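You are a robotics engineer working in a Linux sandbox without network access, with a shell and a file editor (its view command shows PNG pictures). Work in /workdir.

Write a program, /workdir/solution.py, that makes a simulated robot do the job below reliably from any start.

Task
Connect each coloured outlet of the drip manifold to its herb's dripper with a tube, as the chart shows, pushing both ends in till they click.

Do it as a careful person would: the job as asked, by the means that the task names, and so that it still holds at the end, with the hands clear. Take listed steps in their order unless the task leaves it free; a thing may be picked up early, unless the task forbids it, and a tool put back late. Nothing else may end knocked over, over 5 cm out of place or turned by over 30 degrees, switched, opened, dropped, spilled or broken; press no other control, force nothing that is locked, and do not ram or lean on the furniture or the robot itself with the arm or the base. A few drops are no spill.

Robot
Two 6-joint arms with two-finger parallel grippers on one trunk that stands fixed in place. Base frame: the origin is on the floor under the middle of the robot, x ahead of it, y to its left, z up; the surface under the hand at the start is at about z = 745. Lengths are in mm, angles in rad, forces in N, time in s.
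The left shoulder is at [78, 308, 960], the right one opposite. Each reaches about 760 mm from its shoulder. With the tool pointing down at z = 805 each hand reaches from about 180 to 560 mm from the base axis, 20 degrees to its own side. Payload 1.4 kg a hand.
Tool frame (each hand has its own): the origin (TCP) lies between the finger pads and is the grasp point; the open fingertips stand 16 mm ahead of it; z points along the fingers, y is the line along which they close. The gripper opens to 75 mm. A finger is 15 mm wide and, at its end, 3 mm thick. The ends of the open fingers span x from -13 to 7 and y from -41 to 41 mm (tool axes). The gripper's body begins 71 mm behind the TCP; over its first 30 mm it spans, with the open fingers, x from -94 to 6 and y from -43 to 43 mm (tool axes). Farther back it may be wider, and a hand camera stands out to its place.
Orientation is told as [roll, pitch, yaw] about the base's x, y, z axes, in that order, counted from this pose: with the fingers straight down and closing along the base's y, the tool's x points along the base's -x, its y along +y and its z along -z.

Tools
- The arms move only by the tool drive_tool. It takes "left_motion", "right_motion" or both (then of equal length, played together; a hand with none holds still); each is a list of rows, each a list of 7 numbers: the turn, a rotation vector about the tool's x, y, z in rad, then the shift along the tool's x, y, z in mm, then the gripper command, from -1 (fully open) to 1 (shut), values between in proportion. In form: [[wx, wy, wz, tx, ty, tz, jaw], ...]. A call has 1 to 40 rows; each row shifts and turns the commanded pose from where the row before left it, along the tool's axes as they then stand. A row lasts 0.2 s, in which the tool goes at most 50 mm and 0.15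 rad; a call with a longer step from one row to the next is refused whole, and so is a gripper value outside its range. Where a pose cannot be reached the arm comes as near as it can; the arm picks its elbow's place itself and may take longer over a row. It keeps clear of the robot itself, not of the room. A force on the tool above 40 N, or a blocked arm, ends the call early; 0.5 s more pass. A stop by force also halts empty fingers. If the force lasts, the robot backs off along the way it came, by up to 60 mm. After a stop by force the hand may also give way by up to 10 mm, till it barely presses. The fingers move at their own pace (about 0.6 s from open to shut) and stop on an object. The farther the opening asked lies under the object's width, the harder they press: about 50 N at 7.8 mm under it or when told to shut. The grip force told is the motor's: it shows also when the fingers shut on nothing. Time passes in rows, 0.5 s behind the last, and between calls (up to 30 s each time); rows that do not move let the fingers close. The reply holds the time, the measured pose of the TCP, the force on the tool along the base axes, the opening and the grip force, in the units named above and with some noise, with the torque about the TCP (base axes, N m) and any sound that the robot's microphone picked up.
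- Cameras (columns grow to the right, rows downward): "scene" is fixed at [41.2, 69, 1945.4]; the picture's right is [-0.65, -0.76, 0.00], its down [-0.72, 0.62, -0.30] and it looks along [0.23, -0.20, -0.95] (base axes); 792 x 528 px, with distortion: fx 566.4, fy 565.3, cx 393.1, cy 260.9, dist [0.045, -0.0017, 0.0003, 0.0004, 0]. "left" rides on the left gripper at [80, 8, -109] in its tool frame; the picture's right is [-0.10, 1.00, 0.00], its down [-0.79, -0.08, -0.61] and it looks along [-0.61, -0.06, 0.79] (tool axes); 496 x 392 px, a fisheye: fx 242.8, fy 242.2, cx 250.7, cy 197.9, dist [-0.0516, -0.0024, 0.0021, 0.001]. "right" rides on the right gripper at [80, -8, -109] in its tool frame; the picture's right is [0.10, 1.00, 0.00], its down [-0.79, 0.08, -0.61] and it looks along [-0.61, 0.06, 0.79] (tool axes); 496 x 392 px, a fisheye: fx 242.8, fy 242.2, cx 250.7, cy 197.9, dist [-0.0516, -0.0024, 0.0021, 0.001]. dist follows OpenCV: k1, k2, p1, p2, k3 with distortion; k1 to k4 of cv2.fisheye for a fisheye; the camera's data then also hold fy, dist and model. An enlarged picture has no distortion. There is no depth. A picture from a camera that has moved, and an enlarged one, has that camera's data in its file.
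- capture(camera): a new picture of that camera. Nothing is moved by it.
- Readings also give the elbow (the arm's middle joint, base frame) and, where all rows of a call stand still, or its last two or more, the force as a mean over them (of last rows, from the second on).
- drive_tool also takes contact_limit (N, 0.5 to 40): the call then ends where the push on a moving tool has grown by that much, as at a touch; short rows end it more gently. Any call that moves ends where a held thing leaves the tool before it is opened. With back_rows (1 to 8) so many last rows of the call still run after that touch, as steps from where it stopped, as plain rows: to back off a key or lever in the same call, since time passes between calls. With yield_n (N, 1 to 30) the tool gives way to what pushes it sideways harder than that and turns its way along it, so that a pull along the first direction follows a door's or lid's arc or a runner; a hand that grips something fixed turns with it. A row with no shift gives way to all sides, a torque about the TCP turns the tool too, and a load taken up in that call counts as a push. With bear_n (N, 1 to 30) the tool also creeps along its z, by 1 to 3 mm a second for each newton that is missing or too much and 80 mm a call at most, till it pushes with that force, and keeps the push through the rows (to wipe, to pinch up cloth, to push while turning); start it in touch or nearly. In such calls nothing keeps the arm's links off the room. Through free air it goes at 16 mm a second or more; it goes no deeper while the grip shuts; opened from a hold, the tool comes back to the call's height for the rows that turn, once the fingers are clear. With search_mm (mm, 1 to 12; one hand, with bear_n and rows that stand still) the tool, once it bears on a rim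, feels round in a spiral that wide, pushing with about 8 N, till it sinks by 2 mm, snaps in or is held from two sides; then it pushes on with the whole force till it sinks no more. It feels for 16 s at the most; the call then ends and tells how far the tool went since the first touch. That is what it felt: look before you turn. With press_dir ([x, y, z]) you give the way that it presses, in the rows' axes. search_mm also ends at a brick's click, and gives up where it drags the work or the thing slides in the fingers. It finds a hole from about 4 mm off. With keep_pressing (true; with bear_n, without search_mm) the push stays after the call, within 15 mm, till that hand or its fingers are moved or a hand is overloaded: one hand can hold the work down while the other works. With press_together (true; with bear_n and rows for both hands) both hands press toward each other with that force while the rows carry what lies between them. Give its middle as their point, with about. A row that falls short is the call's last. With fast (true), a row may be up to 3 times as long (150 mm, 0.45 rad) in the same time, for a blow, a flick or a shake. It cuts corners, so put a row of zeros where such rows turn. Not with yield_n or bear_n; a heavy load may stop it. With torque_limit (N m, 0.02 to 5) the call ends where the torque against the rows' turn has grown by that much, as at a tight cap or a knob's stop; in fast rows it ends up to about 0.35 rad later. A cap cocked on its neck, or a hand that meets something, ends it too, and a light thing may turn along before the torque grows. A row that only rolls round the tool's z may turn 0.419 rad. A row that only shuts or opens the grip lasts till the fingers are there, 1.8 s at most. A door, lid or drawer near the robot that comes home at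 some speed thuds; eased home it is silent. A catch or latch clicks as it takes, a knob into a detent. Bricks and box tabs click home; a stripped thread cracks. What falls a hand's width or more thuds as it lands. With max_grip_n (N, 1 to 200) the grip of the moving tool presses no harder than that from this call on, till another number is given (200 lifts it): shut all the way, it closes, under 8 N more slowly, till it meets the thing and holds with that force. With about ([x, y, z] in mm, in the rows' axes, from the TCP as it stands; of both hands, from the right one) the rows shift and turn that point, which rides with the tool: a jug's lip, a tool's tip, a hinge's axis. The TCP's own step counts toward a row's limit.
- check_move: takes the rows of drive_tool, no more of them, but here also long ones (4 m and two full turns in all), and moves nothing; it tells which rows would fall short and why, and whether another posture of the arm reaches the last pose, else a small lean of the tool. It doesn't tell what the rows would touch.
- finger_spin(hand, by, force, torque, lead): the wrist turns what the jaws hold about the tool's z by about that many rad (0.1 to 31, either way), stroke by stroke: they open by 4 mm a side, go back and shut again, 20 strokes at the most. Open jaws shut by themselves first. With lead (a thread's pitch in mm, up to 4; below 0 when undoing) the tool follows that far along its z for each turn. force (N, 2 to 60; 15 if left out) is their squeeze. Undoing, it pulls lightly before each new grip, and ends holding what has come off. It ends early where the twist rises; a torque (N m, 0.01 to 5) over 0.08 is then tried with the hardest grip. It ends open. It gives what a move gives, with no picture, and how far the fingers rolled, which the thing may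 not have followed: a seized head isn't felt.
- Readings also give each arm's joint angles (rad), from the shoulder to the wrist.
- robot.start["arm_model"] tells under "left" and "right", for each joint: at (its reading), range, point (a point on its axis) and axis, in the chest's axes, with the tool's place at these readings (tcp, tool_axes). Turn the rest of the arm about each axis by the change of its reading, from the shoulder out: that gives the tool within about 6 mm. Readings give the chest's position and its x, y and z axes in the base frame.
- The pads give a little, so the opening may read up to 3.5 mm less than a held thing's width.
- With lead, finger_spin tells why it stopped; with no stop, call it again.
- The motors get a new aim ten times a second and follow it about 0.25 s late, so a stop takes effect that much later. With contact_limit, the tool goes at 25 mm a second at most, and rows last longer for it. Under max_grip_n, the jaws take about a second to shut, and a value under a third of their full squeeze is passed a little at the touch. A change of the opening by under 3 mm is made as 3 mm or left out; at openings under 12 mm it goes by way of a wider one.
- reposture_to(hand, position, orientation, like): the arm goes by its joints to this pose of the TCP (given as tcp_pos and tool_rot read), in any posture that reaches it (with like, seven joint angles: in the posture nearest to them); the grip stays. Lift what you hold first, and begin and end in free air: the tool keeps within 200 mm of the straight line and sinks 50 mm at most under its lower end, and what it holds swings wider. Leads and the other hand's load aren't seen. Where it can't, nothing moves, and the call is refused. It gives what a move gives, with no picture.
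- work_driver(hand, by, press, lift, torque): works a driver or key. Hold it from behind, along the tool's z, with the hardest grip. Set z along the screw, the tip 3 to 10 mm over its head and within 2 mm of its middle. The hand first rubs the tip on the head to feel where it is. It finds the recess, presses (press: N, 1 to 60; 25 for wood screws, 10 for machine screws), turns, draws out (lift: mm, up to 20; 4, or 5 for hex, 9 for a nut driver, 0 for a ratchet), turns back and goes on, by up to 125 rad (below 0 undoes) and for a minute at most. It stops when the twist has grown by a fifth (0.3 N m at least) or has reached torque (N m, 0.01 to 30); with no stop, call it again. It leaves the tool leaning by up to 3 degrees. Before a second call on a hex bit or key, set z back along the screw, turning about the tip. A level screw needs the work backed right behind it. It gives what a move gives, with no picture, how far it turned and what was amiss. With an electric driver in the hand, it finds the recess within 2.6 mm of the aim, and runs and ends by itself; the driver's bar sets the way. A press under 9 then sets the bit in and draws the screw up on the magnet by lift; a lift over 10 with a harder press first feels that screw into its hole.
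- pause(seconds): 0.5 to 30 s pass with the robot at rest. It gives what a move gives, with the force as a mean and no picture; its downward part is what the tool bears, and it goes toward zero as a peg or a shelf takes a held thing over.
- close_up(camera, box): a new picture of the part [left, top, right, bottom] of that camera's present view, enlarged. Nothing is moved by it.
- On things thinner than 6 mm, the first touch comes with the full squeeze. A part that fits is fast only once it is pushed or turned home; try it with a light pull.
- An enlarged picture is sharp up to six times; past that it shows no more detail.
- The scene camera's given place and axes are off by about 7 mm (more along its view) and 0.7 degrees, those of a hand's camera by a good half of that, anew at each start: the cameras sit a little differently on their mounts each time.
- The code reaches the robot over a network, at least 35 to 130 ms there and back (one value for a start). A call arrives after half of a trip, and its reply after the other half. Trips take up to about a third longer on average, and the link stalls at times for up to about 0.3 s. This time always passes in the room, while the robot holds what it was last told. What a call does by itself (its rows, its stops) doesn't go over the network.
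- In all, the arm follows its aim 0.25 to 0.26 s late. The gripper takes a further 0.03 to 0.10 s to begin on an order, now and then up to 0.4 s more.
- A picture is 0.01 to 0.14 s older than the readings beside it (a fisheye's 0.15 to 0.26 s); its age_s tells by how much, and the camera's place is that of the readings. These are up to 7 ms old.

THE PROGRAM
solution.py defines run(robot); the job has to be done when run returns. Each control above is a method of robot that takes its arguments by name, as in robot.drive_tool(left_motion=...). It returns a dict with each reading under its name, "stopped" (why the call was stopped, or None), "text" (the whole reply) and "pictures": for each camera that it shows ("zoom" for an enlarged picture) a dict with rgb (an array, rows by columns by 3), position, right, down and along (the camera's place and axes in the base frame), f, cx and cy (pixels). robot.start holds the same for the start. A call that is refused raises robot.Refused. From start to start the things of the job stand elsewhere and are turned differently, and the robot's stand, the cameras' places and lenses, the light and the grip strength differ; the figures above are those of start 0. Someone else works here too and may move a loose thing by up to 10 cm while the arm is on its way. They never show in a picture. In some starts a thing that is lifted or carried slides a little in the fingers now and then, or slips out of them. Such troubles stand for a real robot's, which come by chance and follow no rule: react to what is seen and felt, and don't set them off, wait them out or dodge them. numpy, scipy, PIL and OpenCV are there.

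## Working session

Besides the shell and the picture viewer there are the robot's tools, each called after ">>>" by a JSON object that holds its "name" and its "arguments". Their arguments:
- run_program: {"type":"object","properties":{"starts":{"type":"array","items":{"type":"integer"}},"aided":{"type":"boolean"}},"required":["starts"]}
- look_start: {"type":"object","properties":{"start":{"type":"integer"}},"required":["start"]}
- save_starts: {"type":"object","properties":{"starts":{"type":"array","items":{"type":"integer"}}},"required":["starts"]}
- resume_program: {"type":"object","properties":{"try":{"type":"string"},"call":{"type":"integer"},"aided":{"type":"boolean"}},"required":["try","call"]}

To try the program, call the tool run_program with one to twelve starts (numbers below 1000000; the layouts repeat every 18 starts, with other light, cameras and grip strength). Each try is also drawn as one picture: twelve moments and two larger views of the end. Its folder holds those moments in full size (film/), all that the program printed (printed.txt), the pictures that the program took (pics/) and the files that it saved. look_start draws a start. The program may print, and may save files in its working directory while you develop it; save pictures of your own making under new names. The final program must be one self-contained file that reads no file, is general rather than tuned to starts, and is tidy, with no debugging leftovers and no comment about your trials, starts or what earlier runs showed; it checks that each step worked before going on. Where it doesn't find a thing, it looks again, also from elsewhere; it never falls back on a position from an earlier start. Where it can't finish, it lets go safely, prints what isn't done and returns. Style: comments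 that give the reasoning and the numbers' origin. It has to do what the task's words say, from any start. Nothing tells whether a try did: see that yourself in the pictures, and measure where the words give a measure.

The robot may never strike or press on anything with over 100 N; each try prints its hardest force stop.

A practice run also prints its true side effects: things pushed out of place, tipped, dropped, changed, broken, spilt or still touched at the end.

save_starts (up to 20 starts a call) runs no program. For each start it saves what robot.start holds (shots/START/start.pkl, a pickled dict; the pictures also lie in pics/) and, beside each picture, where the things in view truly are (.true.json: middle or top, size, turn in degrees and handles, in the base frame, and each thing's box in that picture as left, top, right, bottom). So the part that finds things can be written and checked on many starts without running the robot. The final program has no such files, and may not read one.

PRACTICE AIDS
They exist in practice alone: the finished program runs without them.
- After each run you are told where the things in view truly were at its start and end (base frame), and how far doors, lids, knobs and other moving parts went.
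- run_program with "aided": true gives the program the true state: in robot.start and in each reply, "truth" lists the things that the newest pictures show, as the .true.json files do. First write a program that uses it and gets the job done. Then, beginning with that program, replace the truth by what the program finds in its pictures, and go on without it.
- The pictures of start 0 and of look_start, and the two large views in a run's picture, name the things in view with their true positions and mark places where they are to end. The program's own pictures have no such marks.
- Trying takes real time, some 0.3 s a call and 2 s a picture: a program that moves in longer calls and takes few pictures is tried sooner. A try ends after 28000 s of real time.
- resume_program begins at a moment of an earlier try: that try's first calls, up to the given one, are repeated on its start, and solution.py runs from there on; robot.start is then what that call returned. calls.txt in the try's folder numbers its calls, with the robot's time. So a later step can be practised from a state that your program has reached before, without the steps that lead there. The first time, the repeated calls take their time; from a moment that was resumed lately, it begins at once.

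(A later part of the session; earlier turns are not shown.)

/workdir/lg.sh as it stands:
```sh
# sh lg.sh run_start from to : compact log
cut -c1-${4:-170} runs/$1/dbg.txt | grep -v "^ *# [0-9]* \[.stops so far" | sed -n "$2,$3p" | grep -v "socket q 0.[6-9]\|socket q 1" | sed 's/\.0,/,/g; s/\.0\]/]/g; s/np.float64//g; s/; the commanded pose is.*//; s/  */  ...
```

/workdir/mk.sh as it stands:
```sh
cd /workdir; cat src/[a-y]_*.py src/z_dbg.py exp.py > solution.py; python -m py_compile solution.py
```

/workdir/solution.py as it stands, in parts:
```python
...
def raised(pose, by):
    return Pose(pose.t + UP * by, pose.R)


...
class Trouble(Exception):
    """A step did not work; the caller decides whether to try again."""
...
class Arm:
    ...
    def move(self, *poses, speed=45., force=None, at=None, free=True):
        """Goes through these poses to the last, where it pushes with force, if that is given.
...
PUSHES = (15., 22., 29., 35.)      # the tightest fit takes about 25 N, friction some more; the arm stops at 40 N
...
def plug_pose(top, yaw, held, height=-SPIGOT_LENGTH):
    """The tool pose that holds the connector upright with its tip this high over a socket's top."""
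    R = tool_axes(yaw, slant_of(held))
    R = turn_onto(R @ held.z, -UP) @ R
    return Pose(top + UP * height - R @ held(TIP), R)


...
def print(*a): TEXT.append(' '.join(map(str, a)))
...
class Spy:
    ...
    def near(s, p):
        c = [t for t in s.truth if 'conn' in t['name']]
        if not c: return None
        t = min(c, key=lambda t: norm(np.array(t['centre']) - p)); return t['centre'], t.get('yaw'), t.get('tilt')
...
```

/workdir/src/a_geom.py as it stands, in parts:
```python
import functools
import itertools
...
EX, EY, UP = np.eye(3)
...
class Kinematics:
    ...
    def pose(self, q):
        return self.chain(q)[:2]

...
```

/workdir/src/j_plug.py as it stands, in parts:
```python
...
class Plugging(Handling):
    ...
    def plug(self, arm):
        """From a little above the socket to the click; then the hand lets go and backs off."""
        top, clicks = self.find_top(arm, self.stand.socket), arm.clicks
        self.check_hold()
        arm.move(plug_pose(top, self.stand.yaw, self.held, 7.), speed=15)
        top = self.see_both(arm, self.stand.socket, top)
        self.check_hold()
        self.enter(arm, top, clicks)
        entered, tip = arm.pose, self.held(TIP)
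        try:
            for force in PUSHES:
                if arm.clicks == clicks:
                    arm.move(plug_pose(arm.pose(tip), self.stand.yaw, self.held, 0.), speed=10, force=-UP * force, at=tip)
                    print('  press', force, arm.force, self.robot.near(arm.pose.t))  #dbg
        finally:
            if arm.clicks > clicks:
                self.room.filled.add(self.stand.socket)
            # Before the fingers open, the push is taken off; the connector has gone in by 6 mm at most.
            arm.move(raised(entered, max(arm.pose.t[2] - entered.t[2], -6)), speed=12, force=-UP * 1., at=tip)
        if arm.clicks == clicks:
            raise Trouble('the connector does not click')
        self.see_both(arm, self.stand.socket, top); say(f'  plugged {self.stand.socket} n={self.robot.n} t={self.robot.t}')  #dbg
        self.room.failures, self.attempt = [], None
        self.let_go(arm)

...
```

```bash
cd /workdir; sh lg.sh 040_start0 551 640 170; grep -h "#" runs/040_start*/dbg.txt | grep -v "heard=snap\|heard=pop" | cut -c1-200 | head -20
```

```text
 candidates [(0.1, 105, 453, 8)]
 E2 right 874 landed 231 err -8 tilt 44 askew -7 cost 5.2
 grasp slant 52 twist 0 roll 34 lean 26 open 34 back 16
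 rest q 1.12 tilt 44 az 83 [102.2 440.5 16.5] ([380, 241, 760], -2, 43)
 grasp slant 51 twist 11 roll 29 lean 34 open 34 back 16
 rest q 1.05 tilt 61 az 89 [100.6 445.7 14. ] ([381, 243, 756], -1, 60)
 rest q 0.98 tilt 112 az 93 [ 97.6 451.9 13.3] ([381, 250, 755], -2, 107)
 miss 4.9 [ 8.9 0.7 -0.9] [ 0.3 -0.7 3.9]
 rest q 0.47 tilt 113 az 97 [101.5 454.1 9.9] ([378, 255, 756], -10, 110)
 miss 0.3 [0.6 2. 5.4] [-0.9 -2.6 5. ]
 rest q 1.07 tilt 111 az 88 [100.9 459.7 12.3] ([381, 258, 756], -8, 111)
 miss 4.1 [4.8 2.8 2.4] [0. 0.5 6.5]
 REGRASP 0.0 892
 rest q 0.73 tilt 93 az 71 [118.6 463. 6.7] ([387, 262, 754], 1, 101)
TROUBLE a pose is out of reach 894
 candidates [(0.1, 106, 477, 6)]
 E2 left 902 landed 255 err 0 tilt 72 askew -5 cost 5.5
 grasp slant 68 twist 0 roll 0 lean -4 open 34 back 16
 rest q 1.03 tilt 68 az 86 [104.9 467. 6.2] ([384, 262, 755], -3, 66)
 grasp slant 68 twist 0 roll 0 lean -0 open 34 back 16
 rest q 0.97 tilt 67 az 86 [104.2 466.7 6.7] ([384, 262, 755], -3, 66)
 rest q 0.97 tilt 68 az 85 [104. 465.3 7. ] ([384, 262, 755], -3, 66)
 miss 0.5 [ 0.5 -1.6 0.3] [ 0.5 -0.2 0.4]
 held slant 67.5 lat 0.3 face [14.2 -0.4 14.4] over 16.5 q 0.87 tilt 67.5 w 13.0 ([384, 262, 755], -3, 66)
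 carry 1 yaw 28 az 48 lean 27 n=912 need 132
 held slant 62.7 lat -0.1 face [10.4 -0.8 17.6] over 14.5 q 0.68 tilt 35.8 w 13.0 ([300, -77, 825], 120, 40)
 pivot push 3.0 short 3.9 tilt 32/-18 off [ 0. -1. -0.7] give 5.8 (12.2, 0.1)
 pivot push 3.7 short 4.7 tilt 30/-18 off [-0. -1.1 0. ] give 5.8 (12.3, 0.1)
 pivot push 4.5 short 4.9 tilt 28/-18 off [ 0. -1.2 -0.2] give 5.8 (11.6, 0.1)
 pivot push 5.4 short 4.5 tilt 25/-18 off [ 0. -0.9 -0.6] give 5.8 (12.3, 0.1)
 pivot push 6.2 short 3.4 tilt 20/-18 off [ 0. -1.1 -0.7] give 5.8 (11.9, 0.1)
 pivot push 6.7 short 3.5 tilt 14/-18 off [ 0. -0.8 -0.2] give 5.8 (12.1, 0.0)
 pivot push 7.3 short 3.6 tilt 8/-18 off [-0. -1. -0.4] give 5.8 (12.6, 0.0)
 pivot push 8.0 short 1.4 tilt -3/-18 off [ 0. -1.7 0.8] give 5.8 (12.5, 0.1)
 pivot push 8.2 short 0.7 tilt -15/-18 off [-0. -1.2 1.6] give 5.8 (12.5, 0.1)
 pivot push 8.3 short -0.6 tilt -19/-18 off [-0. -1.1 1.6] give 5.8 (12.5, 0.1)
 held slant 27.2 lat 0.1 face [ 2.3 -0.7 24.7] over 16.4 q 0.86 tilt 1.0 w 13.0 ([292, -82, 823], 123, 2)
 pivot push 3.0 short 3.2 tilt 10/-10 off [-0. -1.5 -0.5] give 5.9 (12.8, 0.1)
 pivot push 3.5 short 5.3 tilt 8/-10 off [-0. -1.4 -1. ] give 5.9 (12.8, 0.0)
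 pivot push 4.4 short 5.9 tilt 6/-10 off [ 0. -0.9 -0.9] give 5.9 (12.4, 0.0)
 pivot push 5.4 short 5.4 tilt 4/-10 off [-0. -0.7 -0.8] give 5.9 (12.5, 0.1)
 pivot push 6.4 short 5.3 tilt 2/-10 off [ 0. -1.3 -0.7] give 5.9 (12.6, 0.1)
 pivot push 7.2 short 4.0 tilt -1/-10 off [-0. -0.8 -0.5] give 5.9 (12.6, 0.2)
 pivot push 7.9 short 3.0 tilt -4/-10 off [ 0. -1.1 -0.2] give 5.9 (12.6, 0.0)
 pivot push 8.4 short 2.4 tilt -5/-10 off [ 0. -1.1 -0.2] give 5.9 (12.7, 0.2)
 pivot push 8.8 short 1.2 tilt -7/-10 off [ 0. -0.3 -0.2] give 5.9 (12.9, 0.1)
 held slant 19.4 lat 0.1 face [-1.8 -0.3 27.2] over 17.9 q 0.76 tilt 8.5 w 13.0 ([294, -83, 824], 124, 6)
 carry 1 yaw -62 az 48 lean 19 n=951 need 253
 held slant 17.9 lat -0.2 face [-0.7 -0.3 25.9] over 17.2 q 0.87 tilt 1.3 w 12.7 ([279, -85, 834], 34, 2)
 held slant 15.8 lat -0.1 face [ 0. 0.3 24.3] over 16.0 q 0.86 tilt 2.0 w 12.7 ([280, -85, 825], 34, 0)
 entry drop 0.0 ([283, -85, 817], 34, 2)
 held slant 17.4 lat -0.1 face [-0.7 -0.2 26. ] over 17.2 q 0.94 tilt 1.9 w 12.7 ([283, -85, 817], 34, 2)
 touch: top-tip [ 1.9 -4.5 -0. ] moved [ 1. 0.4 -1.7] ([283, -85, 817], 34, 2)
 entry drop 1.0 ([281, -88, 816], 34, 0)
 held slant 17.7 lat 0.1 face [-0.6 -0.1 25.9] over 17.2 q 0.88 tilt 0.1 w 12.7 ([281, -88, 816], 34, 0)
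 touch: top-tip [ 0.4 -1. 1. ] moved [-0.2 -1. -0.1] ([281, -88, 816], 34, 0)
 entry drop 2.4 ([280, -88, 814], 34, 0)
 held slant 17.5 lat 0.2 face [-0.1 -0.4 25.9] over 17.3 q 0.88 tilt 0.1 w 12.7 ([280, -88, 814], 34, 0)
 touch: top-tip [ 0.7 -0.2 2.4] moved [-0.3 -0.3 -0.3] ([280, -88, 814], 34, 0)
 press 15.0 [ 0.2 -0.8 13. ] ([280, -88, 812], 34, 0)
 # 973 ['heard=snap']
 press 22.0 [ 0.8 -2. 18.8] ([280, -88, 807], 34, 0)
 held slant 17.4 lat 0.1 face [-0.6 -0.5 26. ] over 17.3 q 0.88 tilt 0.5 w 12.7 ([280, -88, 807], 34, 0)
 plugged 1 n=975 t=1423.3
TUBE (5, 13) right [inf 3.5] [ 1. -290.8 6.3] 977 1426.3
 grasp slant 92 twist -27 roll 14 lean -6 open 34 back 14
 rest q 1.13 tilt 92 az -175 [ 9. -292.4 7.2] ([288, -491, 752], -87, 90)
 grasp slant 83 twist -27 roll 10 lean -14 open 34 back 14
 rest q 1.15 tilt 92 az -175 [ 9. -292.7 7.5] ([288, -491, 752], -87, 90)
 rest q 1.15 tilt 92 az -175 [ 9.2 -293.1 7.8] ([288, -491, 752], -87, 90)
 miss 1.9 [ 1.7 -0.8 0.8] [-2. 0.9 6.4]
 held slant 84.9 lat -0.5 face [19.1 0. 13.1] over 20.4 q 0.79 tilt 97.8 w 13.0 ([286, -489, 753], -114, 97)
 REGRASP 13.0 987
 rest q 1.11 tilt 91 az 169 [ 3.7 -291.9 7.5] ([284, -488, 752], -103, 90)
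 rest q 1.10 tilt 91 az 170 [ 4. -291.6 7.5] ([284, -489, 752], -102, 90)
 miss 0.6 [0.8 1.8 1.1] [-1.3 2.2 4.5]
 held slant 80.7 lat 2.2 face [16.6 0.3 14.2] over 18.4 q 0.82 tilt 93.7 w 13.0 ([283, -489, 752], -116, 92)
 REGRASP 13.0 996
 rest q 1.07 tilt 91 az 167 [ -0.8 -293.7 7.5] ([280, -490, 752], -105, 90)
 rest q 1.10 tilt 90 az 167 [ 0.5 -293.1 6.2] ([280, -490, 752], -104, 90)
 miss 2.2 [2.4 2.5 1.9] [ 0.4 -1.2 5.3]
```

```bash
cd /workdir; for r in 040_start0 040_start7; do grep -A1 -h "carry\|TUBE" runs/$r/dbg.txt | grep "TUBE\|lower out\|carry.*n=[0-9]* $" | cut -c1-120; done; cat t13.py
```

```text
TUBE (3, 9) left [9.6 7. ] [-29.3 433.    6.5] 41 78.3
  carry 0 yaw -100 az -100 lean 37 n=58 
  lower out 300 height 340 far [-11.3 -15.4 269.7] launch 0.66 -110
  carry 9 yaw -110 az -115 lean 24 n=86 
  lower out 140 height 303 far [  91.3 -147.2  232.1] launch 0.66 -142
  carry 9 yaw -80 az -95 lean 22 n=100 
  lower out 140 height 302 far [121.9  35.9 231.1] launch 0.44 -108
  carry 3 yaw -80 az -105 lean 21 n=188 
  lower out 300 height 301 far [-101.  -182.3  230.4] launch 0.82 -80
  carry 3 yaw 100 az 100 lean 21 n=248 
  lower out 300 height 301 far [-28.1 192.7 229.9] launch 0.82 100
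  carry 9 yaw 110 az 110 lean 30 n=289 
  lower out 300 height 307 far [ 57.9 263.7 236.6] launch 0.75 118
TUBE (4, 10) right [inf 5.2] [  -0.7 -419.8    6.2] 379 605.6
  carry 4 yaw -70 az -105 lean 37 n=390 
  lower out 300 height 340 far [-124.  -228.4  269.3] launch 0.82 -70
  carry 4 yaw -70 az -105 lean 27 n=410 
TUBE (2, 11) right [11.2  3.9] [ 19.4 297.5   6.3] 481 741.7
  carry 13 yaw -80 az -80 lean 45 n=492 
  lower out 300 height 480 far [ 130.8 -401.3  269.4] launch 0.82 -80
  carry 11 yaw -100 az -120 lean 7 n=521 
  lower out 300 height 300 far [ -31.3 -225.6  229.4] launch 0.82 -100
TUBE (0, 8) left [3. 1.] [ 26.3 405.3   6.2] 596 902.3
  carry 0 yaw 40 az 40 lean 31 n=611 
  lower out 300 height 340 far [141.1 280.9 269.3] launch 0.82 40
  carry 0 yaw 50 az 65 lean 1 n=631 
  lower out 300 height 440 far [ 64.3 359.2 229.3] launch 0.82 50
TUBE (6, 12) right [inf 1.4] [   2.1 -354.3    6.2] 708 1054.1
  carry 6 yaw -80 az -80 lean 37 n=722 
  lower out 300 height 340 far [  25.3 -344.9  269.3] launch 0.82 -80
  carry 12 yaw -110 az -130 lean 21 n=741 
  lower out 300 height 301 far [ -55.  -272.1  230.3] launch 0.82 -110
TUBE (1, 7) right [11.8  5.1] [-79.7 335.8   6.3] 815 1196.0
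  carry 7 yaw 100 az 100 lean 36 n=825 
  lower out 240 height 340 far [156.2 433.2 269.5] launch 0.67 118
  carry 7 yaw 100 az 100 lean 33 n=845 
TUBE (5, 13) right [inf 3.5] [   1.  -290.8    6.3] 977 1426.3
  carry 13 yaw -100 az -100 lean 40 n=1010 
  lower out 300 height 340 far [  69.2 -395.   269.5] launch 0.82 -100
  carry 13 yaw -120 az -125 lean 23 n=1030 
  lower out 300 height 442 far [ -18.  -371.3  231.6] launch 0.82 -120
TUBE (3, 9) right [inf 7.1] [ 11.2 387.    6.5] 39 69.2
  carry 0 yaw 80 az 80 lean 44 n=49 
  lower out 300 height 340 far [ 35.  342.8 269.7] launch 0.82 80
  carry 3 yaw -90 az -105 lean 14 n=69 
  lower out 300 height 300 far [ -83.8 -183.6  229.7] launch 0.82 -90
TUBE (4, 10) right [inf 5.7] [ -10.7 -436.1    6.5] 149 222.5
  carry 0 yaw 80 az 80 lean 37 n=161 
  lower out 300 height 480 far [ 34.4 342.6 269.6] launch 0.82 80
  carry 4 yaw -80 az -105 lean 37 n=181 
  lower out 300 height 452 far [-103.3 -228.5  241.9] launch 0.82 -80
TUBE (2, 11) right [15.2  4.4] [ 13.  305.    6.4] 261 377.9
  carry 13 yaw -80 az -80 lean 45 n=271 
  lower out 300 height 480 far [ 132.1 -399.2  269.5] launch 0.82 -80
  carry 11 yaw -110 az -110 lean 22 n=294 
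  lower out 300 height 301 far [  35.6 -252.2  230.8] launch 0.82 -109
TUBE (0, 8) left [3.  1.3] [-83.6 445.6   6.4] 382 538.0
  carry 0 yaw 20 az 35 lean 29 n=399 
  lower out 300 height 336 far [143.2 289.6 265.2] launch 0.79 24
  carry 0 yaw 50 az 65 lean 5 n=427 
  lower out 300 height 300 far [ 60.7 357.1 229.5] launch 0.82 50
TUBE (6, 12) right [inf  1.] [ -73.5 -347.5    6.4] 510 701.0
  carry 12 yaw -110 az -120 lean 31 n=521 
  lower out 300 height 340 far [  -7.1 -293.4  269.6] launch 0.82 -110
  carry 12 yaw -110 az -120 lean 24 n=540 
TUBE (1, 7) right [12.4  5.2] [-72.3 371.5   6.4] 616 836.1
  carry 7 yaw 100 az 100 lean 29 n=628 
  lower out 260 height 335 far [125.7 378.9 264.4] launch 0.66 118
  carry 7 yaw 100 az 100 lean 18 n=647 
TUBE (5, 13) right [inf 4.7] [  34.1 -289.6    6.3] 742 1008.7
  carry 13 yaw -100 az -100 lean 45 n=753 
  lower out 300 height 340 far [  71.5 -397.1  269.5] launch 0.82 -100
  carry 13 yaw -120 az -125 lean 27 n=773 
  lower out 300 height 445 far [ -15.  -370.2  234.5] launch 0.82 -120
exec(open('/workdir/dev.py').read())
from multiprocessing import Pool
class R: pass
RIG=[(284,-194),(284,-154),(338,-2),(328,-200),(328,-196),(268,-190),(379,48),(280,-248),(328,2),(282,-128),(326,0),(230,-104),(330,4),(329,98),(230,-172),(334,-10),(282,-142),(274,-154)]
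M=[1,0,4,2,3,6,5]
ORDER=list(map(int,sys.argv[1]))
def one(s):
    r=R(); r.start=start(s); arms=[Arm(r,h) for h in HANDS]; cal=Calibration(Pose([*RIG[s],745])); room=Room(cal,None,[(o,7+d) for o,d in enumerate(M)]); t=time.time()
    for a in arms: a.calibration=cal
    out=f'{s} {RIG[s]}'; tot=[]
    d=lambda a:f'{wrap(a)/DEG:.0f}'
    for o in ORDER:
        pair=(o,7+M[o]); LC={f:landing_costs(room.changed([f]),arms,f,sum(pair)-f) for f in pair}
        stands=sum([starting_stands(room,f,LC[f]) for f in pair],[]); 
        P={a:(best_plugging(room,a,with_laying_reach(room,a,stands)),best_pivoting(room,a,loose_stations(room,a),76*DEG,PUSH_SLANT)) for a in arms}
        a=min(arms,key=lambda a:P[a][0][0]+P[a][1][0]); (c,st,sl),(cp,sp,lean)=P[a]; other=max(v[0][0]+v[1][0] for v in P.values()); tot.append(c+cp)
        if st is None or sp is None: out+=f'\n   {o}: none'
        else:
            f=st.socket; sec=sum(pair)-f; r2=room.changed([f]); L=st.azimuth+0.35*wrap(st.yaw-st.azimuth); e=landing(room,f,L)
            a2=min(arms,key=lambda a:min(best_grasp(r2,a,e)[0],7)+finishing_cost(r2,a,f,sec)); c2,s2,sl2=best_plugging(r2,a2,tethered_stands(r2,f,sec)); c3,s3,_=best_pivoting(r2,a2,tethered_stations(r2,f),GRASP_SLANT,PUSH_SLANT)
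            out+=f'\n   {o}: {c+cp:.1f} ({other:.1f}) {a.hand[0]} piv {sp.socket} y{d(sp.yaw)} a{d(sp.azimuth)} [{cp:.1f}] plug {f} y{d(st.yaw)} a{d(st.azimuth)} s{d(sl)} [{best_plugging(room,a,[(0,st)])[0]:.1f}] -> {a2.hand[0]} L{d(L)} g{best_grasp(r2,a2,e)[0]:.1f}'
            if s2 and s3: out+=f' piv {s3.socket} y{d(s3.yaw)} [{c3:.1f}] plug {sec} y{d(s2.yaw)} s{d(sl2)} [{c2:.1f}] need {tube_needed(room,f,sec,s2.yaw):.0f}'
        room=room.changed(pair)
    return out+f'  t={time.time()-t:.0f}' if os.environ.get('V') else f'{s} '+' '.join(f'{x:4.1f}' for x in tot)+f' = {sum(tot):.1f}'
with Pool(2) as P:
    for o in P.map(one,list(map(int,sys.argv[2:])),1): print(o)
```

```bash
cd /workdir; python - <<'E'
import re
p='src/j_plug.py'; s=open(p).read()
old=s[s.index("        try:\n            for force in PUSHES:"):s.index("        if arm.clicks == clicks:\n            raise Trouble('the connector does not click')")]
new='''        with contextlib.suppress(Trouble):      # the click's jolt may set off the force stop
            for force in PUSHES:
                if arm.clicks == clicks:
                    arm.move(plug_pose(arm.pose(tip), self.stand.yaw, self.held, 0.), speed=10, force=-UP * force, at=tip)
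                    print('  press', force, arm.force, self.robot.near(arm.pose.t))  #dbg
        if arm.clicks > clicks:
            self.room.filled.add(self.stand.socket)
        # Before the fingers open, the push is taken off; the connector has gone in by 6 mm at most.
        arm.move(raised(entered, max(arm.pose.t[2] - entered.t[2], -6)), speed=12, force=-UP * 1., at=tip)
'''
s=s.replace(old,new); open(p,'w').write(s)
E
head -30 src/a_geom.py; sed -i 's/^import functools/import contextlib\nimport functools/' src/a_geom.py; sh mk.sh; grep -n "^import\|^from" solution.py
```

```text
import functools
import itertools
import re
from collections import namedtuple

import cv2
import numpy as np
from scipy.optimize import linear_sum_assignment
from scipy.spatial.transform import Rotation

EX, EY, UP = np.eye(3)
DEG = np.pi / 180
HANDS = ('left', 'right')


# ---------------------------------------------------------------- geometry

def unit(v):
    v = np.asarray(v, float)
    return v / (np.linalg.norm(v, axis=-1, keepdims=True) + 1e-12)


def norm(v):
    return float(np.linalg.norm(v))


def cross(a, b):
    """Cross product of two plain vectors (numpy's own is slow for these)."""
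    return np.array([a[1] * b[2] - a[2] * b[1], a[2] * b[0] - a[0] * b[2], a[0] * b[1] - a[1] * b[0]])

1:import contextlib
2:import functools
3:import itertools
4:import re
5:from collections import namedtuple
7:import cv2
8:import numpy as np
9:from scipy.optimize import linear_sum_assignment
10:from scipy.spatial.transform import Rotation
2529:import pickle, time as _time
2532:import builtins
```

>>> {"name": "run_program", "arguments": {"starts": [29,32,24]}}

```text
start 29: the program ran to its end; ended at 3103 s after 2054 calls; force stops 8, the hardest at 68 N; side effects: none; picture: runs/041_start29/film.png
truly, at the start (base frame, mm): drip tube middle [416.0, 214.0, 749.0]; tube connector middle [256.0, 211.0, 752.0], turned -89.0 degrees; tube connector middle [576.0, 216.0, 752.0], turned -89.0 degrees; drip tube middle [403.0, -446.0, 749.0]; tube connector middle [258.0, -381.0, 752.0], turned -119.0 degrees; tube connector middle [557.0, -482.0, 752.0], turned -98.0 degrees; drip tube middle [340.0, 186.0, 749.0]; tube connector middle [180.0, 183.0, 752.0], turned -89.0 degrees; tube connector middle [500.0, 190.0, 752.0], turned -89.0 degrees; drip tube middle [378.0, -391.0, 751.0]; tube connector middle [220.0, -418.0, 752.0], turned 97.0 degrees; tube connector middle [532.0, -351.0, 753.0], turned 108.0 degrees; drip tube middle [391.0, 295.0, 749.0]; tube connector middle [231.0, 291.0, 752.0], turned -89.0 degrees; tube connector middle [551.0, 298.0, 752.0], turned -89.0 degrees; drip tube middle [370.0, -506.0, 749.0]
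truly, at the end (base frame, mm): drip tube middle [281.0, -187.0, 830.0]; tube connector middle [296.0, -233.0, 755.0], turned -28.0 degrees; tube connector middle [230.0, -100.0, 807.0], turned 136.0 degrees; drip tube middle [279.0, -113.0, 897.0]; tube connector middle [335.0, -174.0, 855.0], turned -144.0 degrees; tube connector middle [230.0, -44.0, 807.0], turned 98.0 degrees; drip tube middle [307.0, 72.0, 895.0]; tube connector middle [335.0, 48.0, 855.0], turned -31.0 degrees; tube connector middle [230.0, 68.0, 807.0], turned -7.0 degrees; drip tube middle [292.0, -296.0, 894.0]; tube connector middle [335.0, -248.0, 855.0], turned 175.0 degrees; tube connector middle [230.0, -268.0, 807.0], turned 71.0 degrees; drip tube middle [348.0, 70.0, 873.0]; tube connector middle [335.0, -26.0, 855.0], turned -90.0 degrees; tube connector middle [416.0, 159.0, 821.0], turned 88.0 degrees; drip tube middle [277.0, -177.0, 839.0]
 fingers 480
  AGAIN the connector does not turn in the fingers 525
TROUBLE the connector does not turn in the fingers 526
TROUBLE the fingers get no good hold 612
TROUBLE the fingers get no good hold 661
RELAY left 11.646600896447378 739
  AGAIN stopped in row 10 (left hand): the force on the tool passed its limit at 46 N (the readings are from after the stop); the commanded pose is now the measured one 751
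TROUBLE the connector has slid in the fingers 755
  recover: stopped in row 7 (left hand): the force on the tool passed its limit at 40 N (the readings are from after the stop); the commanded pose is now the measured one 759
  recover: stopped in row 9 (left hand): the force on the tool passed its limit at 43 N (the readings are from after the stop); the commanded pose is now the measured one 763
POP 9 784
POP 3 784
TROUBLE the fingers get no good hold 933
  recover: stopped in row 5 (left hand): the force on the tool passed its limit at 47 N (the readings are from after the stop); the commanded pose is now the measured one 936
  recover: stopped in row 5 (left hand): the force on the tool passed its limit at 52 N (the readings are from after the stop); the commanded pose is now the measured one 939
  recover: stopped in row 5 (left hand): the held thing left the tool; the commanded pose is now the measured one 940
MOVE left 949
TROUBLE stopped in row 28 (left hand): the force on the tool passed its limit at 68 N (the readings are from after the stop); the commanded pose is now the measured one 960
  recover: stopped in row 24 (left hand): the force on the tool passed its limit at 47 N (the readings are from after the stop); the commanded pose is now the measured one 964
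  recover: stopped in row 24 (left hand): the force on the tool passed its limit at 47 N (the readings are from after the stop); the commanded pose is now the measured one 968
RELAY right 12.019752665847005 1175
MOVE right 1218
TROUBLE this connector belongs to another tube 1251
RELAY left 12.690992190265451 1272
RELAY left 11.731515392893169 1315
RELAY left 12.503579302924065 1359
RELAY left 13.727189472906815 1399
RELAY left 15.854846354796882 1441
MOVE right 1554
RELAY left 13.758443141233343 1574
  AGAIN the connector does not turn in the fingers 1788
TROUBLE the connector is not where it was seen 1832
  AGAIN the connector does not turn in the fingers 1968
MOVE left 2003
TROUBLE the connector cannot be reached 2003
TROUBLE the connector is not where it was seen 2053
END 9 cpu 223

start 32: the program ran to its end; ended at 1954 s after 1332 calls; force stops 6, the hardest at 62 N; side effects: none; picture: runs/041_start32/film.png
truly, at the start (base frame, mm): drip tube middle [396.0, 161.0, 749.0]; tube connector middle [236.0, 166.0, 752.0], turned -92.0 degrees; tube connector middle [556.0, 154.0, 752.0], turned -92.0 degrees; drip tube middle [451.0, -461.0, 749.0]; tube connector middle [290.0, -462.0, 752.0], turned -90.0 degrees; tube connector middle [611.0, -461.0, 752.0], turned -90.0 degrees; drip tube middle [407.0, 219.0, 749.0]; tube connector middle [247.0, 229.0, 752.0], turned -93.0 degrees; tube connector middle [567.0, 210.0, 752.0], turned -93.0 degrees; drip tube middle [338.0, -563.0, 749.0]; tube connector middle [184.0, -608.0, 752.0], turned -78.0 degrees; tube connector middle [488.0, -510.0, 752.0], turned -71.0 degrees; drip tube middle [339.0, 241.0, 749.0]; tube connector middle [179.0, 240.0, 752.0], turned -90.0 degrees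; tube connector middle [499.0, 240.0, 752.0], turned -90.0 degrees; drip tube middle [379.0, -590.0, 751.0]
truly, at the end (base frame, mm): drip tube middle [337.0, -228.0, 843.0]; tube connector middle [230.0, -206.0, 807.0], turned -39.0 degrees; tube connector middle [480.0, -272.0, 805.0], turned -92.0 degrees; drip tube middle [451.0, -460.0, 749.0]; tube connector middle [291.0, -461.0, 752.0], turned -88.0 degrees; tube connector middle [611.0, -460.0, 752.0], turned -90.0 degrees; drip tube middle [407.0, 219.0, 749.0]; tube connector middle [247.0, 229.0, 752.0], turned -93.0 degrees; tube connector middle [567.0, 210.0, 752.0], turned -93.0 degrees; drip tube middle [370.0, -223.0, 820.0]; tube connector middle [346.0, -89.0, 820.0], turned -113.0 degrees; tube connector middle [354.0, -381.0, 820.0], turned 111.0 degrees; drip tube middle [339.0, 239.0, 749.0]; tube connector middle [179.0, 240.0, 752.0], turned -90.0 degrees; tube connector middle [499.0, 240.0, 752.0], turned -87.0 degrees; drip tube middle [387.0, -547.0, 749.0]
READ [0 1 2 3 4 5 6] [1 0 4 2 3 6 5] [-0.27, 0.37, 0.69, 0.6]
RELAY left 9.153817829150052 99
RELAY left 9.81160099457148 141
RELAY right 9.751130062036275 182
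RELAY right 13.683430783399745 351
  AGAIN stopped in row 7 (right hand): the force on the tool passed its limit at 50 N (the readings are from after the stop); the commanded pose is now the measured one 362
  AGAIN the arm fell short 371
  AGAIN stopped in row 8 (right hand): the force on the tool passed its limit at 40 N (the readings are from after the stop); the commanded pose is now the measured one 376
  AGAIN stopped in row 3 (right hand): the force on the tool passed its limit at 62 N (the readings are from after the stop); the commanded pose is now the measured one 381
TROUBLE stopped in row 3 (right hand): the force on the tool passed its limit at 62 N (the readings are from after the stop); the commanded pose is now the measured one 382
  recover: stopped in row 3 (right hand): the force on the tool passed its limit at 49 N (the readings are from after the stop); the commanded pose is now the measured one 386
  recover: stopped in row 4 (right hand): the force on the tool passed its limit at 50 N (the readings are from after the stop); the commanded pose is now the measured one 390
  recover: stopped in row 5 (right hand): the arm was blocked; the commanded pose is now the measured one 391
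  recover: a pose is out of reach 391
  recover: a pose is out of reach 391
  AGAIN the connector has moved in the fingers 497
RELAY right 13.921923210985671 543
RELAY right 15.208382971737358 582
  AGAIN the connector has moved in the fingers 601
RELAY right 14.399580199795373 634
TROUBLE the fingers get no good hold 639
RELAY right 16.130008290924515 650
RELAY right 16.390296597395015 697
RELAY right 17.783209962817498 743
RELAY right 18.995044739409558 792
RELAY right 19.428080398879462 837
TROUBLE the connector is not where it was seen 885
TROUBLE this connector belongs to another tube 908
RELAY right 18.71765414695875 933
RELAY left 18.88395695821589 983
TROUBLE the fingers get no good hold 991
RELAY right 21.785796128371494 1001
TROUBLE the connector is not where it was seen 1037
MOVE left 1091
TROUBLE the connector cannot be reached 1091
MOVE left 1146
TROUBLE the connector cannot be reached 1146
MOVE right 1201
TROUBLE the hand does not get down to the connector 1220
TROUBLE the connector is not where it was seen 1275
MOVE left 1331
TROUBLE the connector cannot be reached 1331
END 3 cpu 243

start 24: the program ran to its end; ended at 1319 s after 928 calls; force stops 0; side effects: none; picture: runs/041_start24/film.png
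truly, at the start (base frame, mm): drip tube middle [478.0, 364.0, 749.0]; tube connector middle [318.0, 360.0, 752.0], turned -89.0 degrees; tube connector middle [638.0, 367.0, 752.0], turned -89.0 degrees; drip tube middle [556.0, -234.0, 749.0]; tube connector middle [396.0, -226.0, 752.0], turned -94.0 degrees; tube connector middle [716.0, -240.0, 752.0], turned -93.0 degrees; drip tube middle [465.0, 410.0, 749.0]; tube connector middle [305.0, 415.0, 752.0], turned -92.0 degrees; tube connector middle [625.0, 407.0, 752.0], turned -92.0 degrees; drip tube middle [562.0, -324.0, 749.0]; tube connector middle [402.0, -322.0, 752.0], turned -91.0 degrees; tube connector middle [723.0, -326.0, 752.0], turned -91.0 degrees; drip tube middle [525.0, 428.0, 749.0]; tube connector middle [365.0, 424.0, 752.0], turned -90.0 degrees; tube connector middle [685.0, 430.0, 752.0], turned -89.0 degrees; drip tube middle [518.0, -387.0, 749.0]
truly, at the end (base frame, mm): drip tube middle [419.0, 32.0, 895.0]; tube connector middle [485.0, -24.0, 855.0], turned 173.0 degrees; tube connector middle [380.0, 106.0, 807.0], turned 120.0 degrees; drip tube middle [415.0, -135.0, 900.0]; tube connector middle [485.0, -172.0, 855.0], turned 174.0 degrees; tube connector middle [380.0, -62.0, 807.0], turned 19.0 degrees; drip tube middle [422.0, 235.0, 901.0]; tube connector middle [380.0, 162.0, 807.0], turned 74.0 degrees; tube connector middle [485.0, 272.0, 855.0], turned 43.0 degrees; drip tube middle [430.0, -103.0, 913.0]; tube connector middle [380.0, -118.0, 807.0], turned -153.0 degrees; tube connector middle [485.0, -98.0, 855.0], turned -145.0 degrees; drip tube middle [449.0, 1.0, 890.0]; tube connector middle [485.0, 51.0, 855.0], turned 143.0 degrees; tube connector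 middle [380.0, -7.0, 807.0], turned 176.0 degrees; drip tube middle [426.0, 80.0, 911.0]
READ [0 1 2 3 4 5 6] [1 0 4 2 3 6 5] [-0.1, 0.46, 0.69, 0.47]
  AGAIN the connector has moved in the fingers 222
TROUBLE the connector is not where it was seen 629
MOVE right 790
END 14 cpu 69
```

```bash
cd /workdir; for r in 041_start32; do echo == $r; grep -n "TUBE\|E2\|plugged\|AGAIN\|TROUBLE\|MOVE\|RELAY\|REGRASP\|put down\|recover\|carry" runs/$r/dbg.txt | cut -c1-130 | head -90; done
```

```text
== 041_start32
4:TUBE (3, 9) left [8.7 8.5] [ 19.8 450.7   5.8] 41 72.7
12:  carry 7 yaw -100 az -100 lean 45 n=53 
23:  carry 3 yaw -110 az -110 lean 39 n=71 
39:  plugged 3 n=92 t=158.4
41: E2 left 99 landed 264 err 11 tilt 73 askew 15 cost inf
42:RELAY left 9.153817829150052 99
46:  carry 9 yaw -130 az -130 lean 29 n=112 
66:  plugged 9 n=135 t=233.7
68: E2 left 141 landed 241 err -1 tilt 55 askew 15 cost inf
69:RELAY left 9.81160099457148 141
73:  carry 9 yaw 30 az 60 lean 23 n=152 
89:  plugged 9 n=174 t=304.2
91: E2 left 182 landed 227 err -38 tilt 49 askew -3 cost inf
92:RELAY right 9.751130062036275 182
96:  carry 9 yaw 100 az 100 lean 30 n=195 
112:  plugged 9 n=216 t=372.3
114: E2 left 225 landed 234 err 0 tilt 50 askew -4 cost 5.7
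122:  carry 7 yaw -92 az -92 lean 45 n=235 need 110
139:  carry 3 yaw -77 az 33 lean 14 n=262 need 234
158:  plugged 3 n=284 t=463.7
159:TUBE (4, 10) right [14.2 11.3] [ -54.2 -461.5    6. ] 286 466.5
167:  carry 13 yaw -100 az -100 lean 37 n=298 
178:  carry 10 yaw -80 az -80 lean 10 n=316 
194:  plugged 10 n=338 t=539.5
197: E2 left 351 landed 270 err -2 tilt 90 askew -9 cost inf
198:RELAY right 13.683430783399745 351
202:  carry 4 yaw -10 az -40 lean 4 n=361 
205:  AGAIN stopped in row 7 (right hand): the force on the tool passed its limit at 50 N (the readings are from after the stop); 
207:  carry 4 yaw -10 az -40 lean 3 n=366 
211:  AGAIN the arm fell short 371
213:  carry 10 yaw -80 az -110 lean 3 n=375 
216:  AGAIN stopped in row 8 (right hand): the force on the tool passed its limit at 40 N (the readings are from after the stop); 
218:  carry 4 yaw 10 az -40 lean 3 n=380 
221:  AGAIN stopped in row 3 (right hand): the force on the tool passed its limit at 62 N (the readings are from after the stop); 
222:TROUBLE stopped in row 3 (right hand): the force on the tool passed its limit at 62 N (the readings are from after the stop); 
223:  put down at [  50.  -370.     5.7] 0 385
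226:  recover: stopped in row 3 (right hand): the force on the tool passed its limit at 49 N (the readings are from after the stop
227:  put down at [   0.  -320.     5.7] -20 389
230:  recover: stopped in row 4 (right hand): the force on the tool passed its limit at 50 N (the readings are from after the stop
232:  recover: stopped in row 5 (right hand): the arm was blocked; the commanded pose is now the measured one 391
233:  recover: a pose is out of reach 391
234:  recover: a pose is out of reach 391
238:TUBE (4, 10) left [14.6 12.1] [ -5.6 320.6   5.4] 435 665.8
248:  REGRASP 12.6 449
257:  carry 7 yaw 40 az 60 lean 45 n=463 
268:  carry 10 yaw -100 az -110 lean 41 n=482 
278:  AGAIN the connector has moved in the fingers 497
280:  carry 10 yaw -100 az -110 lean 41 n=501 
295:  plugged 10 n=521 t=774.5
298: E2 left 543 landed 258 err 22 tilt 112 askew -8 cost inf
299:RELAY right 13.921923210985671 543
303:  carry 10 yaw -80 az -120 lean 11 n=552 
319:  plugged 10 n=574 t=851.0
321: E2 left 582 landed 239 err -2 tilt 59 askew -5 cost inf
322:RELAY right 15.208382971737358 582
326:  carry 10 yaw -10 az -65 lean 13 n=592 
332:  AGAIN the connector has moved in the fingers 601
334:  carry 10 yaw -70 az -65 lean 13 n=605 
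350:  plugged 10 n=625 t=925.1
352: E2 left 634 landed 248 err 5 tilt 32 askew 5 cost inf
353:RELAY right 14.399580199795373 634
355:TROUBLE the fingers get no good hold 639
357: E2 left 650 landed 249 err 0 tilt 32 askew 5 cost inf
358:RELAY right 16.130008290924515 650
362:  carry 4 yaw -10 az -40 lean 4 n=661 
379:  plugged 4 n=684 t=1013.1
381: E2 left 697 landed 283 err -8 tilt 86 askew -1 cost inf
382:RELAY right 16.390296597395015 697
386:  carry 4 yaw 0 az -40 lean 6 n=709 
406:  plugged 4 n=732 t=1077.6
408: E2 left 743 landed 276 err -12 tilt 88 askew -5 cost inf
409:RELAY right 17.783209962817498 743
413:  carry 4 yaw 0 az -40 lean 6 n=754 
430:  plugged 4 n=778 t=1138.5
432: E2 left 792 landed 267 err -12 tilt 84 askew -5 cost inf
433:RELAY right 18.995044739409558 792
437:  carry 4 yaw 10 az -40 lean 4 n=803 
453:  plugged 4 n=825 t=1198.6
455: E2 left 837 landed 261 err -16 tilt 84 askew -5 cost inf
456:RELAY right 19.428080398879462 837
460:  carry 4 yaw -20 az -85 lean 1 n=847 
484:  plugged 4 n=872 t=1263.9
486: E2 right 883 landed 165 err 23 tilt 8 askew 147 cost 3.6
489:TROUBLE the connector is not where it was seen 885
492: E2 right 906 landed 263 err -40 tilt 43 askew -23 cost 2.3
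495:TROUBLE this connector belongs to another tube 908
498: E2 left 933 landed 201 err 55 tilt 25 askew 1 cost inf
499:RELAY right 18.71765414695875 933
503:  carry 10 yaw -80 az -110 lean 4 n=945 
529:  plugged 10 n=976 t=1391.0
```

View /workdir/runs/041_start32/film.png

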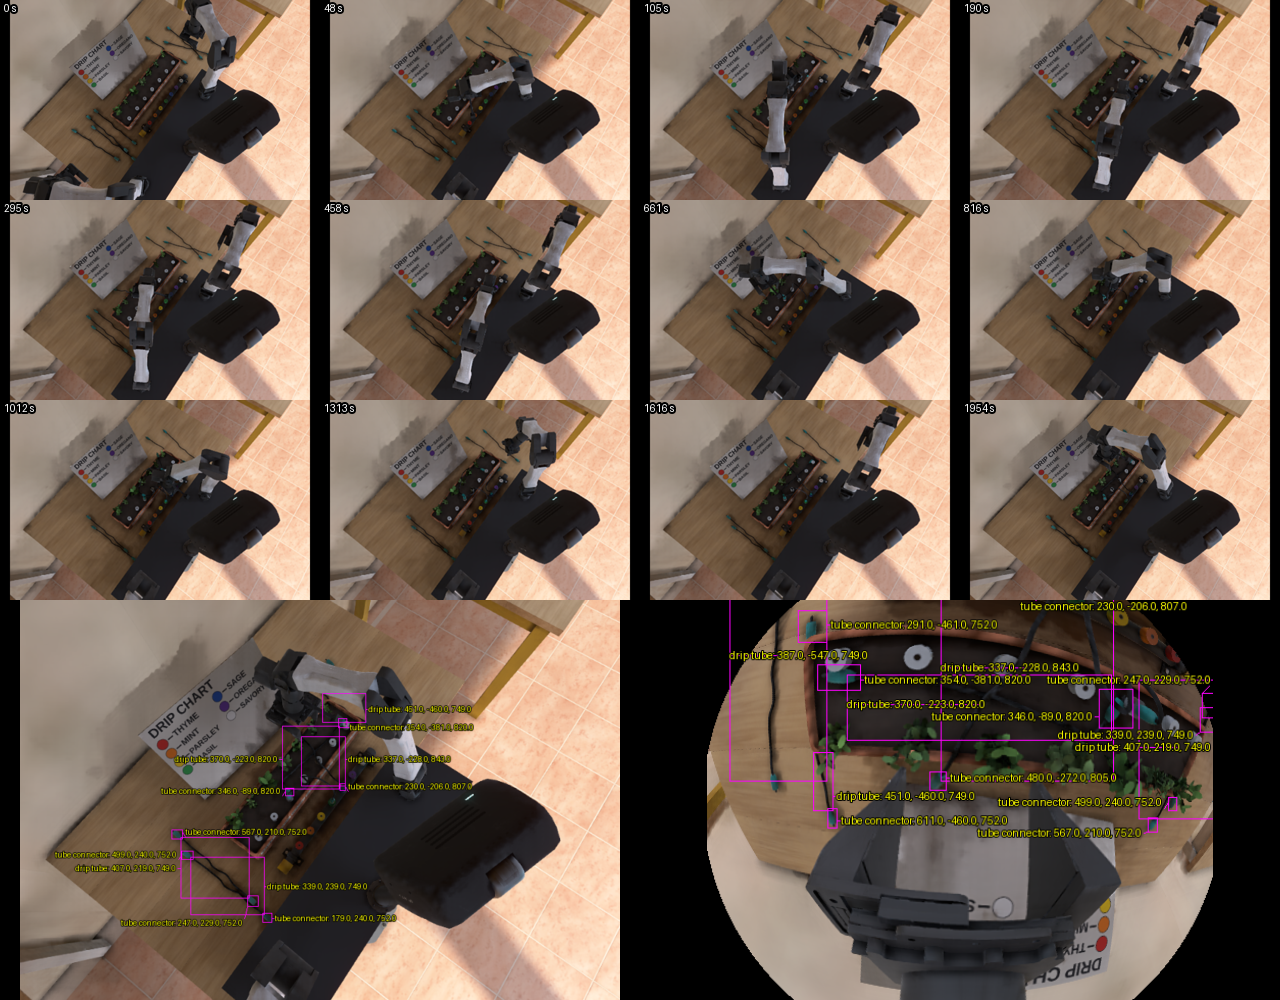

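```bash
cd /workdir; sh lg.sh 041_start32 196 236 170; python t50.py 041:32 358 392 right | cut -c1-170; cat t50.py
```

```text
 candidates [(12.2, 53, -311, 6), (1.1, 149, -267, 75), (8.9, 10, -372, 7)]
 E2 left 351 landed 270 err -2 tilt 90 askew -9 cost inf
RELAY right 13.683430783399745 351
 held slant 3.8 lat 0.2 face [-3. 1.3 23.6] over 15.4 q 0.48 tilt 0.5 w 12.6 None
 # 359 ['heard=pop']
 held slant 4.3 lat 0.0 face [-3.4 1.1 24.3] over 16.1 q 0.53 tilt 1.1 w 12.6 None
 carry 4 yaw -10 az -40 lean 4 n=361 
 lower out 300 height 440 far [ 131.4 -227.7 229.1] launch 0.82 -10
 # 362 ['stopped=stopped in row 7 (right hand): the force on the tool passed its limit at 50 N (the readings are from after the stop)
 AGAIN stopped in row 7 (right hand): the force on the tool passed its limit at 50 N (the readings are from after the stop)
 held slant 3.1 lat -0.2 face [-2.8 0.8 22.6] over 14.5 q 0.73 tilt 5.1 w 12.6 None
 carry 4 yaw -10 az -40 lean 3 n=366 
 held slant 4.9 lat 0.9 face [-2.2 1. 25.2] over 17.1 q 0.73 tilt 20.3 w 12.6 None
 # 371 ["OOR=row 7 (row 7: the arm would meet the robot's body; short by 11.0 mm and 0.035 rad)"]
 AGAIN the arm fell short 371
 held slant 3.4 lat -0.2 face [-3.3 0.7 25.3] over 17.2 q 0.86 tilt 16.8 w 12.6 None
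 carry 10 yaw -80 az -110 lean 3 n=375 
 lower out 300 height 440 far [ -10.9 -182.4 228.8] launch 0.82 -80
 # 376 ['stopped=stopped in row 8 (right hand): the force on the tool passed its limit at 40 N (the readings are from after the stop)
 AGAIN stopped in row 8 (right hand): the force on the tool passed its limit at 40 N (the readings are from after the stop)
 held slant 3.4 lat -0.3 face [-3.2 0.5 25.7] over 17.5 q 0.72 tilt 1.7 w 12.6 None
 carry 4 yaw 10 az -40 lean 3 n=380 
 lower out 300 height 440 far [ 133.1 -263.4 228.8] launch 0.82 10
 # 381 ['stopped=stopped in row 3 (right hand): the force on the tool passed its limit at 62 N (the readings are from after the stop)
 AGAIN stopped in row 3 (right hand): the force on the tool passed its limit at 62 N (the readings are from after the stop)
TROUBLE stopped in row 3 (right hand): the force on the tool passed its limit at 62 N (the readings are from after the stop)
 put down at [ 50. -370. 5.7] 0 385
 lower out 340 height 440 far [ 302.8 -391.1 228.8] launch 0.62 16
 # 386 ['stopped=stopped in row 3 (right hand): the force on the tool passed its limit at 49 N (the readings are from after the stop)
 recover: stopped in row 3 (right hand): the force on the tool passed its limit at 49 N (the readings are from after the stop)
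 put down at [ 0. -320. 5.7] -20 389
 lower out 340 height 440 far [ 232.2 -410.3 228.8] launch 0.64 -13
 # 390 ['stopped=stopped in row 4 (right hand): the force on the tool passed its limit at 50 N (the readings are from after the stop)
 recover: stopped in row 4 (right hand): the force on the tool passed its limit at 50 N (the readings are from after the stop)
 # 391 ['stopped=stopped in row 5 (right hand): the arm was blocked
 recover: stopped in row 5 (right hand): the arm was blocked
 recover: a pose is out of reach 391
 recover: a pose is out of reach 391
 # 392 ['stopped=stopped in row 7 (right hand): the force on the tool passed its limit at 56 N (the readings are from after the stop)
loose [(52, -312, 6, 1), (-9, -372, 6, -7)]
358 drive_tool 4 {} 569.5 [339.0, -143.6, 878.3] 12.6 57.1 [1.1, 0.3, -12.7]  
359 drive_tool 3 {} 570.6 [354.4, -127.3, 918.2] 12.6 57.7 [0.0, -0.2, -0.7] pop 
360 drive_tool 5 {} 572.2 [335.2, -144.8, 908.5] 12.6 57.1 [-0.6, -0.6, -0.1]  
361 close_up  {'camera': 'right', 'box': [223, 146, 294, 217]} None None None None None  
362 drive_tool 23 {} 574.5 [324.3, -120.6, 962.9] 12.6 56.9 [1.7, 2.3, -3.7]  stopped in row 7 (right hand): the force on the tool passed 
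363 close_up  {'camera': 'scene', 'box': [218, 75, 568, 425]} None None None None None  
364 drive_tool 1 {'max_grip_n': 200} 575.3 [324.4, -121.4, 962.8] 12.6 56.2 [-0.2, 1.9, -4.9]  
365 drive_tool 4 {} 576.6 [322.1, -118.0, 972.6] 12.6 57.2 [-1.4, 6.6, -22.3]  
366 close_up  {'camera': 'right', 'box': [223, 146, 294, 216]} None None None None None  
367 drive_tool 16 {} 580.6 [295.8, -154.8, 884.9] 12.6 56.5 [6.4, 10.3, 2.3]  
368 close_up  {'camera': 'scene', 'box': [218, 75, 568, 425]} None None None None None  
369 capture  {'camera': 'right'} None None None None None  
370 close_up  {'camera': 'right', 'box': [101, 19, 302, 220]} None None None None None  
371 drive_tool 9 {} 582.9 [286.4, -157.6, 877.2] 12.9 57.0 [11.2, 15.3, 5.0]  
372 close_up  {'camera': 'scene', 'box': [218, 75, 568, 425]} None None None None None  
373 drive_tool 1 {'max_grip_n': 200} 583.7 [286.4, -157.6, 877.2] 12.9 57.1 [10.7, 16.1, 6.0]  
374 drive_tool 4 {} 585.0 [285.9, -154.6, 896.2] 12.6 57.3 [12.5, 14.1, 0.3]  
375 close_up  {'camera': 'right', 'box': [222, 145, 294, 217]} None None None None None  
376 drive_tool 21 {} 587.3 [308.2, -113.3, 953.5] 12.6 57.3 [-0.7, 1.0, -3.9]  stopped in row 8 (right hand): the force on the tool passed 
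377 close_up  {'camera': 'scene', 'box': [218, 75, 568, 425]} None None None None None  
378 drive_tool 1 {'max_grip_n': 200} 588.1 [307.8, -114.5, 953.4] 12.6 57.3 [-0.2, 0.6, -4.4]  
379 drive_tool 4 {} 589.6 [310.5, -110.2, 966.1] 12.6 56.5 [2.6, 5.5, -19.4]  
380 close_up  {'camera': 'right', 'box': [222, 147, 293, 218]} None None None None None  
381 drive_tool 21 {} 591.0 [308.2, -104.8, 962.7] 12.9 57.4 [1.1, 0.5, -1.8]  stopped in row 3 (right hand): the force on the tool passed 
382 close_up  {'camera': 'scene', 'box': [218, 75, 568, 425]} None None None None None  
383 close_up  {'camera': 'scene', 'box': [218, 75, 568, 425]} None None None None None  
384 drive_tool 1 {'max_grip_n': 200} 591.9 [308.6, -105.5, 968.4] 12.9 57.8 [0.5, 2.6, -1.7]  
385 drive_tool 4 {} 593.2 [307.4, -106.7, 977.0] 12.9 56.7 [0.6, 3.1, -19.4]  
386 drive_tool 30 {} 594.6 [304.3, -101.9, 970.1] 12.9 56.9 [2.6, 1.4, -4.9]  stopped in row 3 (right hand): the force on the tool passed 
387 drive_tool 3 {} 595.8 [316.5, -112.2, 970.1] 12.9 57.0 [-5.6, -0.4, -9.6]  
388 drive_tool 1 {'max_grip_n': 200} 596.5 [316.5, -112.2, 970.2] 12.9 57.1 [-4.7, -0.3, -8.0]  
389 drive_tool 4 {} 597.9 [313.6, -108.4, 976.6] 12.9 56.8 [-5.7, -0.3, -21.6]  
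390 drive_tool 30 {} 599.3 [308.6, -103.2, 968.0] 12.9 56.9 [-1.9, -0.3, -3.1]  stopped in row 4 (right hand): the force on the tool passed 
391 drive_tool 5 {} 601.4 [337.8, -109.2, 945.0] 12.9 57.1 [-3.5, 0.0, -3.4]  stopped in row 5 (right hand): the arm was blocked; the comm
392 drive_tool 19 {} 603.1 [339.0, -143.4, 957.9] 12.9 57.3 [-3.4, 1.9, -4.7]  stopped in row 7 (right hand): the force on the tool passed 
exec(open('/workdir/dev.py').read())
L=log(sys.argv[1])
for n in range(int(sys.argv[2]),int(sys.argv[3])+1):
    name,k,r=L[n]
    h='left' if 'left_motion' in k or k.get('camera')=='left' else 'right'
    if len(sys.argv)>4: h=sys.argv[4]
    rows=k.get(h+'_motion')
    print(n,name,len(rows) if rows else '',{a:b for a,b in k.items() if 'motion' not in a},r.get('time'),r.get(h+'_tcp_pos'),r.get(h+'_gripper_width'),r.get(h+'_gripper_force'),r.get(h+'_wrist_force'),r.get('heard',''),(r.get('stopped') or '')[:60])
```

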